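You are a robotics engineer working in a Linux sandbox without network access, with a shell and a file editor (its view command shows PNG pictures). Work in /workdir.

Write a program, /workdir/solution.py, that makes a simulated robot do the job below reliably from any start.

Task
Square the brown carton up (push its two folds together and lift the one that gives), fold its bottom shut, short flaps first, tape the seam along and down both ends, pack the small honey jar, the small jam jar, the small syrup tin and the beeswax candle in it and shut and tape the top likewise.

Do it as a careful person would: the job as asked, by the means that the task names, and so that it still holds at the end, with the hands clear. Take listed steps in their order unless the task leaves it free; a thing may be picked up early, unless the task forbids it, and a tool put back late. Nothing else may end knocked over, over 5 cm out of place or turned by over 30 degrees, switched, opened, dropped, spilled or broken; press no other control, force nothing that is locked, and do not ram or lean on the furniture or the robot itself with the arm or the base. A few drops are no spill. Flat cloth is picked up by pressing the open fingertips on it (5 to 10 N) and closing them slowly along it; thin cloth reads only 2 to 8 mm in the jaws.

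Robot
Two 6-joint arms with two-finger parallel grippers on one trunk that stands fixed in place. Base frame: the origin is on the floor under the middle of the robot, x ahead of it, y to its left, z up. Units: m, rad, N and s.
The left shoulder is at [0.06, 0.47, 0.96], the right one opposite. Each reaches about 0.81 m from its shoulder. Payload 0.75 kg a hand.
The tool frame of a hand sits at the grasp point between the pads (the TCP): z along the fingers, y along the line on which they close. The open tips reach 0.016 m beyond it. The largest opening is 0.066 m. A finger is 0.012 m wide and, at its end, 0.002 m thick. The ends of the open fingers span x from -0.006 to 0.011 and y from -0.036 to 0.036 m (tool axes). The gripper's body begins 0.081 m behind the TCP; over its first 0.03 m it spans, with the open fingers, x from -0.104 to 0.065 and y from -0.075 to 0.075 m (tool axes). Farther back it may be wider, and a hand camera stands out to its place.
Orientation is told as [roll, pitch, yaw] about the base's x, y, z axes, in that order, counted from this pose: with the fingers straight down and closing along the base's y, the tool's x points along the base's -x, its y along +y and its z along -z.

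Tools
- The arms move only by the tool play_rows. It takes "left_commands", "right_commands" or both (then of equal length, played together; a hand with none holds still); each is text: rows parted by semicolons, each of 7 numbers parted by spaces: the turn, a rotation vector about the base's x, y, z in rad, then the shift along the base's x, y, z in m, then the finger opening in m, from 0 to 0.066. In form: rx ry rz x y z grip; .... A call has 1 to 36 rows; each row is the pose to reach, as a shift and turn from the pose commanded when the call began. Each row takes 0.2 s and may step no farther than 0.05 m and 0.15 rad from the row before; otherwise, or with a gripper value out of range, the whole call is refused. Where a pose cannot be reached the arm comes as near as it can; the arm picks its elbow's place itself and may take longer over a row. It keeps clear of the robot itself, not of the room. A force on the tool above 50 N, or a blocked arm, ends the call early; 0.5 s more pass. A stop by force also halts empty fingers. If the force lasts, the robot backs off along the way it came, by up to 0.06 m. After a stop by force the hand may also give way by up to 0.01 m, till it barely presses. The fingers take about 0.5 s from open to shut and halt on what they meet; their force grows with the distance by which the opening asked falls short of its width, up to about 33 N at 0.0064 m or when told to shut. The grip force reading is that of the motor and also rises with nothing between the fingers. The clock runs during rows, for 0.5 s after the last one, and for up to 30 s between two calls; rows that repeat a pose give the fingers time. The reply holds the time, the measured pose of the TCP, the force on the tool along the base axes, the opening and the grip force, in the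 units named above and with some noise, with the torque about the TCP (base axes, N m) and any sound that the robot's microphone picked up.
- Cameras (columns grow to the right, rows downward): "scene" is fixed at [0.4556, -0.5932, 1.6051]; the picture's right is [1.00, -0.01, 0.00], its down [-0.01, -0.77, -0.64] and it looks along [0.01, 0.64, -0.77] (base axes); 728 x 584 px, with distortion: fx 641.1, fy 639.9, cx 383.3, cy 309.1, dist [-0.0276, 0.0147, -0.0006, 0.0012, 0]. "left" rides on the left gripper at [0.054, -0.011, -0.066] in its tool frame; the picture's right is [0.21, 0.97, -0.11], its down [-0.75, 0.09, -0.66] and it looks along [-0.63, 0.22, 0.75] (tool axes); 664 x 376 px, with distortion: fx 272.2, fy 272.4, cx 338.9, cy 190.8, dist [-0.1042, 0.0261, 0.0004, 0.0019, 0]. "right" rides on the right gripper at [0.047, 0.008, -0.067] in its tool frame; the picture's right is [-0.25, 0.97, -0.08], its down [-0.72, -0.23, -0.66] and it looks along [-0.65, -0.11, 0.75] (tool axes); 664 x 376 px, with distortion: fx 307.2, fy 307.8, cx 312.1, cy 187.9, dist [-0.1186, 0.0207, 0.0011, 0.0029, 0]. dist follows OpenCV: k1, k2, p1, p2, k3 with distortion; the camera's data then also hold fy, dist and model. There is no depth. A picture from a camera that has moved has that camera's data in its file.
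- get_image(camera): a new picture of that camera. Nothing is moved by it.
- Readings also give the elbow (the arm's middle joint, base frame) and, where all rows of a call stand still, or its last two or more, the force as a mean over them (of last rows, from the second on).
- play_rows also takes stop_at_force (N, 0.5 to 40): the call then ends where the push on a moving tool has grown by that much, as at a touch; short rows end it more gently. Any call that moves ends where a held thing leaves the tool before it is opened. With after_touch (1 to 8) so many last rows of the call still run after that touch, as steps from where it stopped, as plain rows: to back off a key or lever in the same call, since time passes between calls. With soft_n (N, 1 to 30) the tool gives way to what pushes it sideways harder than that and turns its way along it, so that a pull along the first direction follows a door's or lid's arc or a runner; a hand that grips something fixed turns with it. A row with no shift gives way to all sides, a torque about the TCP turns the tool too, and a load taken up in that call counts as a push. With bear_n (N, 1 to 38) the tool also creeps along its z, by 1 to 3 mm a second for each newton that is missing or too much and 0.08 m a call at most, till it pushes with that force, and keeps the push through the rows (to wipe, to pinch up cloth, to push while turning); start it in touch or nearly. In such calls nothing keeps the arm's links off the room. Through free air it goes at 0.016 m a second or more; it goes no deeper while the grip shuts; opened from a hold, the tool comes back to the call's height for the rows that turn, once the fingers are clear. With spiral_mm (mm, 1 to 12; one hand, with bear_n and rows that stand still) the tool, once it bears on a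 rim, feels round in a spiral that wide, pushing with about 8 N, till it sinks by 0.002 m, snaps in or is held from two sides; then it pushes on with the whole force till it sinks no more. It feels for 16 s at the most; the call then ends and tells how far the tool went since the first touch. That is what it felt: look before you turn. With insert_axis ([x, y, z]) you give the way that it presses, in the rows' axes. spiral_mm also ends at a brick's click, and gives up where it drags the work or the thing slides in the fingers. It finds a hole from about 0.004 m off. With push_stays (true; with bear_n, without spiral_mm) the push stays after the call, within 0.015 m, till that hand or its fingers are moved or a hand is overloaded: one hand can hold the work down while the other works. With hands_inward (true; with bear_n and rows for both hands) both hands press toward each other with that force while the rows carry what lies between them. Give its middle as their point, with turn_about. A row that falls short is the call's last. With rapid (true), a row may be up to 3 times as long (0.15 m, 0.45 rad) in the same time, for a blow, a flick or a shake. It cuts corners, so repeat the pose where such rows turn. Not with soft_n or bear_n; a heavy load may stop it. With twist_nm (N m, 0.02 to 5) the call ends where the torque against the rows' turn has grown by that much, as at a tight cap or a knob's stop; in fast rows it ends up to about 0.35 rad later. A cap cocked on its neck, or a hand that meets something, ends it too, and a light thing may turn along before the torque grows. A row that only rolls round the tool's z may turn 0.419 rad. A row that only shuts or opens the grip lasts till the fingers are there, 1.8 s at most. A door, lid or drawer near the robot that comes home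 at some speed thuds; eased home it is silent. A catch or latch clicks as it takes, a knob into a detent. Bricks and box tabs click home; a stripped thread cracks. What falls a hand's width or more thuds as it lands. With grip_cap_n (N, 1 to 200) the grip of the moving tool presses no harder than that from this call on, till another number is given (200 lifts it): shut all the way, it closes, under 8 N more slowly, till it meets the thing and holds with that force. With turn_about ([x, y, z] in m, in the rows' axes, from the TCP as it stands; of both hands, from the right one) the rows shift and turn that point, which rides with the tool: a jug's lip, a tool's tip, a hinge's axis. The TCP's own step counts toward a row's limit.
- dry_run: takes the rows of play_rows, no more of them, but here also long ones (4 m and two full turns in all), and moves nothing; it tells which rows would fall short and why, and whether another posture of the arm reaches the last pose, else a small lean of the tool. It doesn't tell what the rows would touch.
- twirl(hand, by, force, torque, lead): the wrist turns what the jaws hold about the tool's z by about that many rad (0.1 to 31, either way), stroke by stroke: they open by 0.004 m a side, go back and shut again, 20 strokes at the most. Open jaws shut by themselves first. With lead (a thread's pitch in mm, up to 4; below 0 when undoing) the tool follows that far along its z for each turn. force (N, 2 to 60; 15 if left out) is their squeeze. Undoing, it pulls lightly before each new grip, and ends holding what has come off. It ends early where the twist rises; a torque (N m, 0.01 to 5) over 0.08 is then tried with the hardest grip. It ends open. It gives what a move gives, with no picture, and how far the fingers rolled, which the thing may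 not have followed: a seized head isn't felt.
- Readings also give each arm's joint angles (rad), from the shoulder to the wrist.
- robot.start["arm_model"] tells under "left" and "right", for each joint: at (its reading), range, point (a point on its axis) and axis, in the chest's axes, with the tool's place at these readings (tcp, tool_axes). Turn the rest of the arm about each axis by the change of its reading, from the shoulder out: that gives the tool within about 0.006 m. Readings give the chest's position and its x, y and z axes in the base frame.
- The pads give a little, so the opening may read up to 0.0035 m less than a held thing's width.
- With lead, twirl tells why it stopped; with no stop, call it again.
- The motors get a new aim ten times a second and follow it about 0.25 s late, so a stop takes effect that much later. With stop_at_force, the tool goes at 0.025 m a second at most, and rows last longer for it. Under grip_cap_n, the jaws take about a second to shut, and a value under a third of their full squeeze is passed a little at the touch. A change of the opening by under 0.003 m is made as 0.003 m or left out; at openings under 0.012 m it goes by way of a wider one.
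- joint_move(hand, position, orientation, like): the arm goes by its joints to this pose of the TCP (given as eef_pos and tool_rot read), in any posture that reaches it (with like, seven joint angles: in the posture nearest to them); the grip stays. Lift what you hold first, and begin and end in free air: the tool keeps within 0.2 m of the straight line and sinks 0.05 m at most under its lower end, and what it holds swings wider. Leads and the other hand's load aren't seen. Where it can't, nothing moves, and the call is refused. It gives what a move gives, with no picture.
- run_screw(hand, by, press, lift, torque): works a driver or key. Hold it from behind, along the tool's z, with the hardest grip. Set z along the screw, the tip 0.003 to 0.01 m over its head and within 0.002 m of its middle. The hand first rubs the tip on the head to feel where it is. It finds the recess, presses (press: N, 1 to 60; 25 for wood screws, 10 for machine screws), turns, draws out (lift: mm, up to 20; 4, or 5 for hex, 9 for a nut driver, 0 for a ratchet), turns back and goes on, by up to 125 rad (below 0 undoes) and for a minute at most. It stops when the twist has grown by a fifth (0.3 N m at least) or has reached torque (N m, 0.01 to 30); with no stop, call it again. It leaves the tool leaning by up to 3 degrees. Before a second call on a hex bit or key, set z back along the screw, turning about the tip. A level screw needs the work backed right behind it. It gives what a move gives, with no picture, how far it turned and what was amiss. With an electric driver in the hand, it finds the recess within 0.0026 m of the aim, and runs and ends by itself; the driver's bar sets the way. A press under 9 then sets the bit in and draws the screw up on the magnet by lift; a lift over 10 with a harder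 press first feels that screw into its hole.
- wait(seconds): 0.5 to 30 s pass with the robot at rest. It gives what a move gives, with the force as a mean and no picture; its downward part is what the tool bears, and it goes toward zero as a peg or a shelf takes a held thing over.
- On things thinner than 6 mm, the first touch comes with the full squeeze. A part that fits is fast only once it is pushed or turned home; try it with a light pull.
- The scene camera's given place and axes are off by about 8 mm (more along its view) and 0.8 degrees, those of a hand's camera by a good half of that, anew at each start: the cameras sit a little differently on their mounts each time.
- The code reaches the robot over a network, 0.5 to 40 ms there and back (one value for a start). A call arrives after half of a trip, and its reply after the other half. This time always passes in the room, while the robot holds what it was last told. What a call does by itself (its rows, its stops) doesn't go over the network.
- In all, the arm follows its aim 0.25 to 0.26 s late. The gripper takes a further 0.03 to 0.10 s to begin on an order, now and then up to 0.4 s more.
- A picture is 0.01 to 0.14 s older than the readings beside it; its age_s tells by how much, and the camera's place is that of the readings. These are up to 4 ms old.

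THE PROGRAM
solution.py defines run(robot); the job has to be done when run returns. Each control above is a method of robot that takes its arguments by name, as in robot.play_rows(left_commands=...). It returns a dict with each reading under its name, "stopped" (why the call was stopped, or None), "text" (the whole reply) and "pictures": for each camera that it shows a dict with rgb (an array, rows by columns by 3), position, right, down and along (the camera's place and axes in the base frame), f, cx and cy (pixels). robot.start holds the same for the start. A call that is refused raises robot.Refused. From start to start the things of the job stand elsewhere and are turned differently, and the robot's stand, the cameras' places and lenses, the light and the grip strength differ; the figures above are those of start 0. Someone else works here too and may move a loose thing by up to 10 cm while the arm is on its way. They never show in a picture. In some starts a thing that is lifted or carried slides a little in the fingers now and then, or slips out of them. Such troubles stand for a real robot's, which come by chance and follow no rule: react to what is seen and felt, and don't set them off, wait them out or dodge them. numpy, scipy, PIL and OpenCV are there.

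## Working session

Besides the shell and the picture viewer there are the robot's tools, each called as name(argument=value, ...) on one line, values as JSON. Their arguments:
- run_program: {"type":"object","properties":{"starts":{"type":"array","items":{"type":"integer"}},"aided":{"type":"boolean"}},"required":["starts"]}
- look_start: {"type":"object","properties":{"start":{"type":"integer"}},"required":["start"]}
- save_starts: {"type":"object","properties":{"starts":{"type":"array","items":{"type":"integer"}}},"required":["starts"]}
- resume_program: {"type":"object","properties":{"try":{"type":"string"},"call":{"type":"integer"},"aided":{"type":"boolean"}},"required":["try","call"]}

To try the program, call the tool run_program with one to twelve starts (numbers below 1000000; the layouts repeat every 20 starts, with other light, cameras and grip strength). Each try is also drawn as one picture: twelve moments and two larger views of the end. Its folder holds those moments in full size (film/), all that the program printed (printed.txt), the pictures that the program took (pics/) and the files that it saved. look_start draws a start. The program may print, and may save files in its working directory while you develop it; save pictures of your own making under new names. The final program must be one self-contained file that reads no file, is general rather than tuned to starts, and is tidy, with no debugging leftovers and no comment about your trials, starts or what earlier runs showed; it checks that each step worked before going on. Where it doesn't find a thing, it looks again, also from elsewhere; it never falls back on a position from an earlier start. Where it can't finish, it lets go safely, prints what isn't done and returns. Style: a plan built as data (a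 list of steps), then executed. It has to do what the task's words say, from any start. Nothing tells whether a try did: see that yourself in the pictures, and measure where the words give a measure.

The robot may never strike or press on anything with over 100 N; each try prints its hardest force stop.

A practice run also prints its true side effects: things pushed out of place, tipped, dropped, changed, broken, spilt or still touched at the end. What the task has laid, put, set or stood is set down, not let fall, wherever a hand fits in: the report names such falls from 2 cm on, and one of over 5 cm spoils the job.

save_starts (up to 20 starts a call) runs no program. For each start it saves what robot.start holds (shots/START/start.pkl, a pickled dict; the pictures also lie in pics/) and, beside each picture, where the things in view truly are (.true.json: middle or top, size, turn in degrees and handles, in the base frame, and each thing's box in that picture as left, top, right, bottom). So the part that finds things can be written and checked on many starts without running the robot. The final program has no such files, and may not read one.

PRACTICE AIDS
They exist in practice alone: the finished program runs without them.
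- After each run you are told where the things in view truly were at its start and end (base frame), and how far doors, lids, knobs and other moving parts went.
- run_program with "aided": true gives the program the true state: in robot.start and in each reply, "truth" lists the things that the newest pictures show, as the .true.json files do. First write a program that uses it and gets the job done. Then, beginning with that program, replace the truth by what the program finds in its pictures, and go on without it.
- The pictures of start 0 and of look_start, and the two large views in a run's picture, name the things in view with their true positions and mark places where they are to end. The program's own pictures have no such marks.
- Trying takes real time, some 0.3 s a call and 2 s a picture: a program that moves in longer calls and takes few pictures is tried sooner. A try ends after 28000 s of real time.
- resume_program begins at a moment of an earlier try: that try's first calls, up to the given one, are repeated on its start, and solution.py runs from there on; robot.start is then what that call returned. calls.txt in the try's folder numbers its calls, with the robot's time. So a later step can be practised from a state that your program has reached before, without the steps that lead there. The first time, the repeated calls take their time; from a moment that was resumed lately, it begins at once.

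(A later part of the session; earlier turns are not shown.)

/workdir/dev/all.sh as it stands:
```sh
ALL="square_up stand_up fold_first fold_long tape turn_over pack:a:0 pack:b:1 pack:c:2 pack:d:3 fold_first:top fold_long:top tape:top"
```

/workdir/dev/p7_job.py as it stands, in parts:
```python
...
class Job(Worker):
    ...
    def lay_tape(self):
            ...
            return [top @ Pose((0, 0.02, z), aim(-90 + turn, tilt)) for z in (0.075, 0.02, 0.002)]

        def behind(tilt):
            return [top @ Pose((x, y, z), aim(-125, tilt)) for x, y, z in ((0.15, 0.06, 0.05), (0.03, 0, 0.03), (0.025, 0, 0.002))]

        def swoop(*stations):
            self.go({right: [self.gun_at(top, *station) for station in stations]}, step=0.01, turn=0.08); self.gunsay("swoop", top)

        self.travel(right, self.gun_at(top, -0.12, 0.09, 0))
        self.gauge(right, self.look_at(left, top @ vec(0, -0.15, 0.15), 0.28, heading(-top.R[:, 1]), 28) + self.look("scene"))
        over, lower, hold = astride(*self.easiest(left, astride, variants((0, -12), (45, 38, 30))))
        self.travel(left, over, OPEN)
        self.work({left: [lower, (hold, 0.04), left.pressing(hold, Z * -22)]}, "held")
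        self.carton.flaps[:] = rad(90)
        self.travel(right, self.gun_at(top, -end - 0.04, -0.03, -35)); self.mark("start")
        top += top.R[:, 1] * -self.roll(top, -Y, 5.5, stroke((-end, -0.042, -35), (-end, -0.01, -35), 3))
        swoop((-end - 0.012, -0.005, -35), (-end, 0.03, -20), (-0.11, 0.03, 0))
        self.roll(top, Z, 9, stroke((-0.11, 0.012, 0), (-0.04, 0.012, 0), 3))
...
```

```bash
cd /workdir/dev; sed -i 's/self.gun_at(top, -0.12, 0.09, 0)/self.gun_at(top, -0.05, 0.095, 0)/; s/top @ vec(0, -0.15, 0.15), 0.28,/top @ vec(0, -0.08, 0.15), 0.3,/' p7_job.py; ./m3 | tr ';' '\n' | grep -v "^ *[0-9]*: " ; grep -h "look" /tmp/a.txt /tmp/b.txt | sort | uniq -c | sort -rn | head -8; . ./all.sh; ./mkd survey $ALL
```

```text
 
    891     look 0 0
      2     look 0 -15
      1     look 10 0
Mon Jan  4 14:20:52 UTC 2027
```

run_program(starts=[120,125,138], aided=true)

```text
start 120: the program ran to its end; ended at 244 s after 157 calls; force stops 1, the hardest at 53 N; side effects: gift carton back bottom is still touched; gift carton right bottom is still touched; gift carton left bottom is still touched; picture: runs/084_start120/film.png
truly, at the start (base frame, m): brown carton middle [0.456, 0.081, 0.743], turned -80.0 degrees; small honey jar middle [0.403, 0.283, 0.775], turned 103.0 degrees; brown carton inside top [0.412, 0.074, 0.829], turned -80.0 degrees; small jam jar middle [0.425, -0.256, 0.772], turned 124.0 degrees; small syrup tin middle [0.517, 0.371, 0.776], turned 4.0 degrees; beeswax candle middle [0.571, -0.24, 0.769], turned -100.0 degrees; brown carton back bottom flap middle [0.392, -0.102, 0.753], turned to 0.0 degrees (shut 90.0, open 0.0); brown carton right bottom flap middle [0.402, -0.136, 0.746], turned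 to -0.0 degrees (shut 90.0, open 0.0); brown carton front bottom flap middle [0.364, 0.065, 0.743], turned to 0.0 degrees (shut 90.0, open 0.0); brown carton left bottom flap middle [0.362, 0.101, 0.75], turned to 0.0 degrees (shut 90.0, open 0.0); brown carton back wall middle [0.485, -0.086, 0.753], turned to 178.0 degrees (shut 90.0, open 0.0); brown carton left wall middle [0.451, 0.116, 0.75], turned to 2.0 degrees (shut 90.0, open 0.0); brown carton left top flap middle [0.539, 0.131, 0.75], turned to 0.0 degrees (shut 90.0, open 0.0); brown carton back top flap middle [0.577, -0.071, 0.753], turned to 0.0 degrees (shut 90.0, open 0.0); brown carton front top flap middle [0.549, 0.097, 0.743], turned to 0.0 degrees (shut 90.0, open 0.0)
truly, at the end (base frame, m): brown carton middle [0.407, 0.037, 0.877], turned -82.0 degrees; small honey jar middle [0.312, 0.356, 0.775], turned 103.0 degrees; brown carton inside top [0.495, 0.049, 0.917], turned -82.0 degrees; small jam jar middle [0.488, -0.365, 0.772], turned 124.0 degrees; small syrup tin middle [0.517, 0.371, 0.776], turned 4.0 degrees; beeswax candle middle [0.562, -0.302, 0.769], turned -99.0 degrees; brown carton right bottom flap middle [0.487, -0.143, 0.965], turned to -5.9 degrees (shut 90.0, open 0.0); brown carton back bottom flap middle [0.532, -0.079, 0.965], turned to 10.0 degrees (shut 90.0, open 0.0); brown carton left bottom flap middle [0.446, 0.085, 0.959], turned to 29.8 degrees (shut 90.0, open 0.0); brown carton front bottom flap middle [0.394, 0.035, 0.968], turned to -23.7 degrees (shut 90.0, open 0.0); brown carton back wall middle [0.535, -0.078, 0.872], turned to 140.8 degrees (shut 90.0, open 0.0); brown carton right wall middle [0.486, -0.141, 0.875], turned to 39.1 degrees (shut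 90.0, open 0.0); brown carton left wall middle [0.456, 0.099, 0.874], turned to 39.1 degrees (shut 90.0, open 0.0); brown carton back top flap middle [0.516, -0.081, 0.781], turned to 19.7 degrees (shut 90.0, open 0.0); brown carton right top flap middle [0.475, -0.149, 0.787], turned to -13.4 degrees (shut 90.0, open 0.0); brown carton left top flap middle [0.446, 0.093, 0.785], turned to 11.0 degrees (shut 90.0, open 0.0)
truly, parts that move: brown carton back bottom flap turns from 90 (shut) to 0 (open) degrees: 0 at the start, -1 to 10.1 on the way, 10 at the end; brown carton right bottom flap turns from 90 (shut) to 0 (open) degrees: -0 at the start, -5.9 to -0 on the way, -5.9 at the end; brown carton front bottom flap turns from 90 (shut) to 0 (open) degrees: 0 at the start, -23.7 to 1.2 on the way, -23.7 at the end; brown carton left bottom flap turns from 90 (shut) to 0 (open) degrees: 0 at the start, 0 to 29.8 on the way, 29.8 at the end; brown carton back wall turns from 90 (shut) to 0 (open) degrees: 178 at the start, 52.5 to 178 on the way, 140.8 at the end; brown carton left wall turns from 90 (shut) to 0 (open) degrees: 2 at the start, 2 to 127.5 on the way, 39.1 at the end; brown carton left top flap turns from 90 (shut) to 0 (open) degrees: 0 at the start, 0 to 11 on the way, 11 at the end; brown carton back top flap turns from 90 (shut) to 0 (open) degrees: 0 at the start, -0.2 to 19.7 on the way, 19.7 at the end
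TROUBLE fold_long the move was stopped (stopped in row 13 (right hand): the force on the tool passed its limit at 53 N (the readings are from after the stop); the commanded pose is now the measured one) [1562, 1434, 1064]

start 125: the program ran to its end; ended at 307 s after 175 calls; force stops 0; side effects: gift carton back bottom is still touched; gift carton front bottom is still touched; gift tape gun is still touched; picture: runs/084_start125/film.png
truly, at the start (base frame, m): brown carton middle [0.454, -0.031, 0.742], turned -104.0 degrees; small honey jar middle [0.495, -0.432, 0.774], turned 9.0 degrees; brown carton inside top [0.411, -0.02, 0.829], turned -104.0 degrees; small jam jar middle [0.394, 0.175, 0.771], turned 138.0 degrees; small syrup tin middle [0.572, 0.195, 0.776], turned -62.0 degrees; beeswax candle middle [0.269, -0.387, 0.77], turned 114.0 degrees; brown carton back bottom flap middle [0.321, -0.173, 0.752], turned to 0.0 degrees (shut 90.0, open 0.0); brown carton left bottom flap middle [0.375, 0.025, 0.749], turned to 0.0 degrees (shut 90.0, open 0.0); brown carton back wall middle [0.412, -0.196, 0.752], turned to 178.0 degrees (shut 90.0, open 0.0); brown carton front bottom flap middle [0.363, -0.008, 0.742], turned to 0.0 degrees (shut 90.0, open 0.0); brown carton left wall middle [0.463, 0.003, 0.749], turned to 2.0 degrees (shut 90.0, open 0.0); brown carton back top flap middle [0.503, -0.219, 0.752], turned to 0.0 degrees (shut 90.0, open 0.0); brown carton left top flap middle [0.55, -0.019, 0.749], turned to 0.0 degrees (shut 90.0, open 0.0); brown carton front top flap middle [0.545, -0.054, 0.742], turned to 0.0 degrees (shut 90.0, open 0.0); red tape gun middle [0.395, -0.54, 0.769], turned -36.0 degrees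; carton leaflet middle [0.754, -0.194, 0.873], turned -99.0 degrees
truly, at the end (base frame, m): small honey jar middle [0.495, -0.432, 0.774], turned 9.0 degrees; small jam jar middle [0.505, 0.311, 0.771], turned 138.0 degrees; small syrup tin middle [0.575, 0.197, 0.776], turned -67.0 degrees; beeswax candle middle [0.269, -0.387, 0.77], turned 114.0 degrees; brown carton front bottom flap middle [0.376, -0.097, 0.927], turned to 90.3 degrees (shut 90.0, open 0.0); brown carton back bottom flap middle [0.444, -0.042, 0.927], turned to 90.3 degrees (shut 90.0, open 0.0); brown carton left bottom flap middle [0.356, -0.013, 0.923], turned to 90.3 degrees (shut 90.0, open 0.0); red tape gun middle [0.477, -0.149, 1.081], turned 144.0 degrees; brown carton right bottom flap middle [0.465, -0.126, 0.923], turned to 90.0 degrees (shut 90.0, open 0.0); brown carton back wall middle [0.476, -0.013, 0.877], turned to 92.2 degrees (shut 90.0, open 0.0); brown carton left wall middle [0.327, 0.02, 0.877], turned to 87.8 degrees (shut 90.0, open 0.0); brown carton left top flap middle [0.327, 0.02, 0.787], turned to 0.0 degrees (shut 90.0, open 0.0); brown carton back top flap middle [0.475, -0.014, 0.783], turned to 1.1 degrees (shut 90.0, open 0.0); brown carton front top flap middle [0.344, -0.127, 0.783], turned to -0.2 degrees (shut 90.0, open 0.0); brown carton right top flap middle [0.493, -0.159, 0.787], turned to -0.0 degrees (shut 90.0, open 0.0); carton leaflet middle [0.754, -0.194, 0.873], turned -99.0 degrees
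truly, parts that move: brown carton back bottom flap turns from 90 (shut) to 0 (open) degrees: 0 at the start, -3.6 to 90.3 on the way, 90.3 at the end; brown carton left bottom flap turns from 90 (shut) to 0 (open) degrees: 0 at the start, 0 to 144.1 on the way, 90.3 at the end; brown carton back wall turns from 90 (shut) to 0 (open) degrees: 178 at the start, 83.2 to 178 on the way, 92.2 at the end; brown carton front bottom flap turns from 90 (shut) to 0 (open) degrees: 0 at the start, -0.6 to 90.3 on the way, 90.3 at the end; brown carton left wall turns from 90 (shut) to 0 (open) degrees: 2 at the start, 2 to 96.8 on the way, 87.8 at the end; brown carton back top flap turns from 90 (shut) to 0 (open) degrees: 0 at the start, -1 to 1.1 on the way, 1.1 at the end; brown carton left top flap turns from 90 (shut) to 0 (open) degrees: 0 at the start, 0 to 0 on the way, 0 at the end; brown carton front top flap turns from 90 (shut) to 0 (open) degrees: 0 at the start, -0.2 to 1.8 on the way, -0.2 at the end
TROUBLE tape the right arm does not reach [ 0.453 -0.097  1.113] (joints [ 0.74 -0.02  1.81 -3.06 -0.21  3.01]) [1660, 1645, 1617, 1063, 218, 241]

start 138: the program ran to its end; ended at 232 s after 145 calls; force stops 0; side effects: gift carton left bottom is still touched; gift carton back bottom is still touched; gift carton right bottom is still touched; gift carton front bottom is still touched; picture: runs/084_start138/film.png
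truly, at the start (base frame, m): brown carton middle [0.432, 0.033, 0.738], turned -85.0 degrees; small honey jar middle [0.64, 0.286, 0.771], turned -42.0 degrees; brown carton inside top [0.388, 0.029, 0.825], turned -85.0 degrees; small jam jar middle [0.405, -0.379, 0.768], turned -94.0 degrees; small syrup tin middle [0.581, -0.296, 0.772], turned 60.0 degrees; beeswax candle middle [0.412, 0.337, 0.765], turned 126.0 degrees; brown carton left wall middle [0.429, 0.068, 0.745], turned to 2.0 degrees (shut 90.0, open 0.0); brown carton left bottom flap middle [0.339, 0.06, 0.745], turned to 0.0 degrees (shut 90.0, open 0.0); brown carton front bottom flap middle [0.339, 0.024, 0.738], turned to 0.0 degrees (shut 90.0, open 0.0); brown carton left top flap middle [0.519, 0.076, 0.745], turned to 0.0 degrees (shut 90.0, open 0.0); brown carton front top flap middle [0.526, 0.041, 0.738], turned to 0.0 degrees (shut 90.0, open 0.0); brown carton back bottom flap middle [0.354, -0.145, 0.748], turned to 0.0 degrees (shut 90.0, open 0.0); brown carton right bottom flap middle [0.361, -0.179, 0.741], turned to -0.0 degrees (shut 90.0, open 0.0); brown carton back wall middle [0.448, -0.136, 0.748], turned to 178.0 degrees (shut 90.0, open 0.0); brown carton right wall middle [0.451, -0.171, 0.741], turned to 2.0 degrees (shut 90.0, open 0.0); brown carton back top flap middle [0.541, -0.128, 0.748], turned to 0.0 degrees (shut 90.0, open 0.0)
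truly, at the end (base frame, m): brown carton middle [0.412, 0.131, 0.874], turned -90.0 degrees; small honey jar middle [0.64, 0.286, 0.771], turned -42.0 degrees; brown carton inside top [0.497, 0.131, 0.922], turned -90.0 degrees; small jam jar middle [0.436, -0.43, 0.768], turned -93.0 degrees; small syrup tin middle [0.581, -0.296, 0.772], turned 60.0 degrees; brown carton back bottom flap middle [0.482, -0.026, 0.969], turned to -2.9 degrees (shut 90.0, open 0.0); brown carton right bottom flap middle [0.445, -0.067, 0.963], turned to 3.5 degrees (shut 90.0, open 0.0); brown carton right wall middle [0.447, -0.068, 0.874], turned to 23.1 degrees (shut 90.0, open 0.0); brown carton back wall middle [0.483, -0.025, 0.875], turned to 156.9 degrees (shut 90.0, open 0.0); brown carton front bottom flap middle [0.397, 0.13, 0.966], turned to -14.9 degrees (shut 90.0, open 0.0); brown carton left bottom flap middle [0.437, 0.169, 0.964], turned to 12.3 degrees (shut 90.0, open 0.0); brown carton right top flap middle [0.449, -0.067, 0.784], turned to -1.0 degrees (shut 90.0, open 0.0); brown carton back top flap middle [0.487, -0.024, 0.782], turned to -0.4 degrees (shut 90.0, open 0.0); brown carton left wall middle [0.449, 0.174, 0.876], turned to 23.1 degrees (shut 90.0, open 0.0); brown carton front top flap middle [0.418, 0.132, 0.78], turned to 3.0 degrees (shut 90.0, open 0.0); brown carton left top flap middle [0.454, 0.175, 0.786], turned to -1.5 degrees (shut 90.0, open 0.0)
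truly, parts that move: brown carton left wall turns from 90 (shut) to 0 (open) degrees: 2 at the start, 2 to 127.2 on the way, 23.1 at the end; brown carton left bottom flap turns from 90 (shut) to 0 (open) degrees: 0 at the start, 0 to 24.7 on the way, 12.3 at the end; brown carton front bottom flap turns from 90 (shut) to 0 (open) degrees: 0 at the start, -17.6 to 0 on the way, -14.9 at the end; brown carton left top flap turns from 90 (shut) to 0 (open) degrees: 0 at the start, -1.5 to 0 on the way, -1.5 at the end; brown carton front top flap turns from 90 (shut) to 0 (open) degrees: 0 at the start, 0 to 3 on the way, 3 at the end; brown carton back bottom flap turns from 90 (shut) to 0 (open) degrees: 0 at the start, -2.9 to 7.3 on the way, -2.9 at the end; brown carton right bottom flap turns from 90 (shut) to 0 (open) degrees: -0 at the start, -4.7 to 3.5 on the way, 3.5 at the end; brown carton back wall turns from 90 (shut) to 0 (open) degrees: 178 at the start, 52.8 to 178 on the way, 156.9 at the end
TROUBLE fold_long the move was stopped (stopped in row 20 (left hand): the held thing left the tool; the commanded pose is now the measured one) [1565, 1434, 1064]
```

```bash
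cd /workdir/dev; for s in 120 125 138; do ./nt 84 square_up $s | sed -n 1,13p | grep -v MARK; done
```

```text
== 084_start120
guess (-4,16,0) yaw-2 sh-24/-24 fl(0,0,0,0)/(0,0,1,0) dz-1
pinch 0.0024 R(152,-75,39) e(-2,0,-1) F(-2,0,1) lw=67
tipped L(-113,281,145) e(0,0,1) F(0,0,-6) R(79,-76,109) e(0,-1,0) F(-14,-9,-3) lw=74 | (4,14,0) yaw-0 sh-24/-16
guess (4,14,0) yaw0 sh-24/-16 fl(0,0,0,0)/(0,0,1,0) dz1
square L(21,125,103) e(1,0,-2) F(-10,9,-2) R(86,-39,109) e(0,-1,0) F(-13,-9,-4) lb=2 lw=90 | (1,0,0) yaw-0 sh0/-1
first L(26,101,96) e(9,8,0) F(-11,18,1) R(93,-44,108) e(8,-11,-2) F(-13,-15,-5) lb=14 lw=101 | (-8,21,0) yaw0 sh0/10
first L(16,83,41) e(6,2,3) F(-11,13,4) R(96,-52,108) e(10,-14,-2) F(-1,-9,2) lw=122 | (-23,58,0) yaw0 sh0/30
first L(8,107,6) e(0,0,-2) F(-13,14,-2) R(95,-52,108) e(5,-7,0) F(-1,-5,5) lw=115 | (-17,49,0) yaw0 sh0/24
first L(9,116,-3) e(-1,1,-5) F(3,-4,3) R(94,-52,108) e(5,-7,0) F(-2,-6,7) lw=115 | (-17,49,0) yaw0 sh0/24
off L(14,87,86) e(1,2,-8) F(-2,2,-6) R(93,-41,109) e(6,-3,0) F(12,5,11) kb=2 lw=128 | (-22,53,0) yaw-0 sh0/36
== 084_start125
guess (1,14,0) yaw-0 sh-24/-24 fl(0,0,0,0)/(0,0,0,0) dz-0
pinch 0.0026 R(154,-73,39) e(0,1,-1) F(-1,1,0) lw=67
tipped L(-68,149,143) e(0,-2,-1) F(8,-8,3) R(79,-73,112) e(0,1,3) F(-14,-9,-2) lw=72 | (5,8,0) yaw0 sh-24/-17
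guess (5,8,0) yaw0 sh-24/-17 fl(0,0,0,0)/(1,0,0,0) dz1
square L(22,126,104) e(2,1,0) F(-8,7,-1) R(88,-39,112) e(0,1,3) F(-13,-9,-2) lw=89 | (0,-1,0) yaw-0 sh0/-1
first L(24,98,99) e(7,5,2) F(-9,13,2) R(91,-40,112) e(5,-4,2) F(1,-3,4) lb=22 lw=97 | (-4,13,0) yaw-1 sh0/7
first L(23,81,74) e(12,0,34) F(-9,14,18) R(95,-44,112) e(7,-4,3) F(12,4,11) kb=-4 lb=49 lw=96 | (-4,16,0) yaw-1 sh0/5
first L(1,93,22) e(-6,-15,13) F(-7,-1,5) R(89,-42,112) e(-3,5,4) F(-6,0,5) lb=138 lw=87 | (-4,-2,0) yaw0 sh0/-3
first L(-1,98,14) e(-9,-16,11) F(2,-12,9) R(87,-40,112) e(-5,7,4) F(-7,1,3) lb=144 lw=86 | (-3,-10,0) yaw3 sh0/-4
off L(15,85,91) e(2,0,-3) F(0,-2,-5) R(89,-38,112) e(0,3,3) F(-13,-9,-2) lb=77 lw=88 | (-3,-6,0) yaw1 sh0/-2
== 084_start138
guess (0,12,0) yaw-0 sh-24/-23 fl(0,0,0,0)/(0,0,0,0) dz0
pinch 0.0026 R(153,-75,41) e(-2,-1,1) F(0,4,0) lw=67
tipped L(-113,161,146) e(1,0,2) F(2,-2,-3) R(81,-74,110) e(1,0,1) F(-14,-11,-4) lw=73 | (2,9,0) yaw0 sh-23/-16
guess (2,9,0) yaw0 sh-23/-16 fl(0,0,0,0)/(1,0,0,0) dz-1
square L(21,127,106) e(1,2,1) F(-9,7,0) R(86,-40,110) e(1,0,1) F(-14,-11,-4) lw=89 | (0,-1,0) yaw-1 sh0/-1
first L(24,102,97) e(6,9,0) F(-11,15,1) R(90,-43,110) e(7,-8,-1) F(-2,-9,2) lb=14 lw=103 | (-5,22,0) yaw-0 sh0/12
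first L(11,82,43) e(1,1,3) F(-10,10,4) R(94,-46,109) e(8,-7,0) F(9,3,10) kt=2 lw=126 | (-25,55,0) yaw1 sh0/35
first L(6,109,10) e(0,2,1) F(-10,10,0) R(90,-48,109) e(1,-2,2) F(-6,-5,1) lw=109 | (-10,34,0) yaw0 sh0/18
first L(6,118,2) e(-1,4,-1) F(1,-1,2) R(90,-48,109) e(1,-2,2) F(-7,-5,3) lw=99 | (-6,20,0) yaw1 sh0/9
off L(12,86,91) e(-1,1,-3) F(-2,1,-6) R(89,-42,110) e(4,-2,1) F(3,-1,6) lw=127 | (-22,52,0) yaw0 sh0/36
```

```bash
cd /workdir/dev; ./nt 84 fold_first 125 | cut -c1-140 | grep -v "^guess\|pinch\|dragg\|near\|taken\|left out\|far 90\|rip$" | sed 's/ carton.*//'; ./nt 84 - 125 | head -12
```

```text
== 084_start125
MARK fold_first call 107 t=166.6
MARK across call 113 t=174.3
short held L(93,88,107) e(6,1,-1) F(6,-2,5) R(15,-64,41) e(1,0,3) F(9,9,2) lb=77 lw=88 rb=99 | (-5,-3,0) yaw1 sh-2/-1
far 20 L(67,90,103) e(3,3,0) F(12,-4,0) R(13,-64,41) e(-1,1,3) F(5,5,1) kb=20 lb=77 lw=88 rb=99 | (-1,-4,0) yaw-0 sh-2/-2
short held L(65,88,104) e(1,1,1) F(10,-5,-1) R(8,47,37) e(0,0,-2) F(9,14,0) kb=20 lb=99 lw=88 rb=88 | (1,-1,0) yaw-0 sh-2/-2
far 40 L(51,88,96) e(1,1,2) F(10,-5,0) R(8,47,37) e(0,-1,-2) F(7,12,1) kb=35 lb=99 lw=88 rb=88 | (1,-1,0) yaw-0 sh-2/-2
short held L(51,88,96) e(1,1,2) F(8,-4,-1) R(15,-53,42) e(1,-1,2) F(2,1,6) kb=36 lb=83 lw=88 rb=96 | (1,-2,0) yaw-0 sh-2/-2
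far 40 L(46,89,93) e(4,3,7) F(6,-1,7) R(13,-52,39) e(-1,0,-2) F(0,1,3) kb=41 ft=2 lb=84 lw=88 rb=99 | (-1,-2,0) yaw-2 sh-2/-2
far 75 L(32,87,67) e(0,0,1) F(3,-1,5) R(-14,-79,146) e(-1,0,-3) F(1,0,-5) kb=72 lb=88 lw=88 rb=89 | (-3,1,0) yaw-2 sh-2/-2
folded L(-37,1,137) e(-2,-2,-1) F(-1,2,-6) R(40,-22,135) e(-2,1,-3) F(1,0,-5) kb=53 fb=46 lb=89 lw=88 rb=89 | (8,-1,0) yaw-2 sh-2/-2
MARK fold_long call 132 t=231.2
MARK aslant call 146 t=254.3
again 2 True ta0.95/225(1,2,1)
picked tape gun right w0.022 score 0.95
MARK gun call 155 t=275.3
gauge (-2,3,-69) (-2,3,-69)
held L(3,22,54) e(-3,-21,55) F(-3,-14,28) R(20,-83,340) e(2,1,2) F(4,-3,-9) kb=90 fb=90 lb=90 lw=88 rb=90 | (-1,-2,0) yaw0 sh-2/-2
MARK start call 165 t=291.8
roll -3 (2,-133,-38) F(11,-11,-7) true(3,-136,-38) slip(-1,0,-1)(1,0)
roll -13 (1,-123,-39) F(9,-12,-7) true(0,-137,-50) slip(-1,4,0)(0,5)
roll -22 (2,-114,-39) F(9,-13,-6) true(1,-136,-58) slip(-2,7,0)(0,8)
roll -25 (1,-106,-25) F(7,-8,-9) true(-1,-137,-51) slip(-3,11,0)(0,11)
roll -25 (4,-103,-8) F(1,-5,-11) true(-1,-137,-35) slip(-4,12,1)(-1,12)
swoop (3,-110,29) F(11,-4,-2) true(4,-87,24) slip(5,-1,0)(1,0)
roll 1 (-3,-113,14) F(4,-3,8) true(-2,-87,11) slip(4,-2,0)(1,-1)
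roll 1 (2,-115,13) F(7,-4,14) true(-2,-89,10) slip(4,-2,2)(0,-1)
roll 0 (1,-114,13) F(5,-4,12) true(-2,-86,11) slip(4,-3,2)(0,-2)
roll 0 (-3,-80,13) F(9,-4,7) true(-6,-50,11) slip(4,-2,2)(0,-2)
TROUBLE the right arm does not reach [ 0.453 -0.097  1.113] (joints [ 0.74 -0.02  1.81 -3.06 -0.21  3.01])
== 084_start125
(-1,2,1) (70,119) True ta0.93/837(1,0,1) ho0.94/440(1,1) ja0.93/163(0,1) sy0.80/455(0,0,2) ca1.10/270(0,1)
MARK survey call 58 t=65.1
again 2 True ja0.88/83(0,0)
picked jam jar left w0.051 score 0.88
feel [-0.2 -2.8 -2.9 -2.7 -2.6 -2.3  0.8] (2,0,5)
put jam jar (1,-1,0)
MARK parked call 76 t=103.1
down L(0,126,0) e(0,-1,-1) F(-11,3,6) R(-3,-270,26) e(-3,-2,-2) F(-3,-2,4) lw=2
down L(1,126,2) e(1,-1,0) F(-4,2,1) R(-4,-270,26) e(-4,-2,-3) F(1,1,-6) lw=2
touch L(1,123,0) e(1,1,-1) F(-12,3,5) R(3,-261,31) e(3,0,0) F(-1,-2,-3) lw=2
touch L(1,122,0) e(1,0,-1) F(5,-1,-1) R(4,-259,30) e(4,2,2) F(-2,-2,5) lw=2
```

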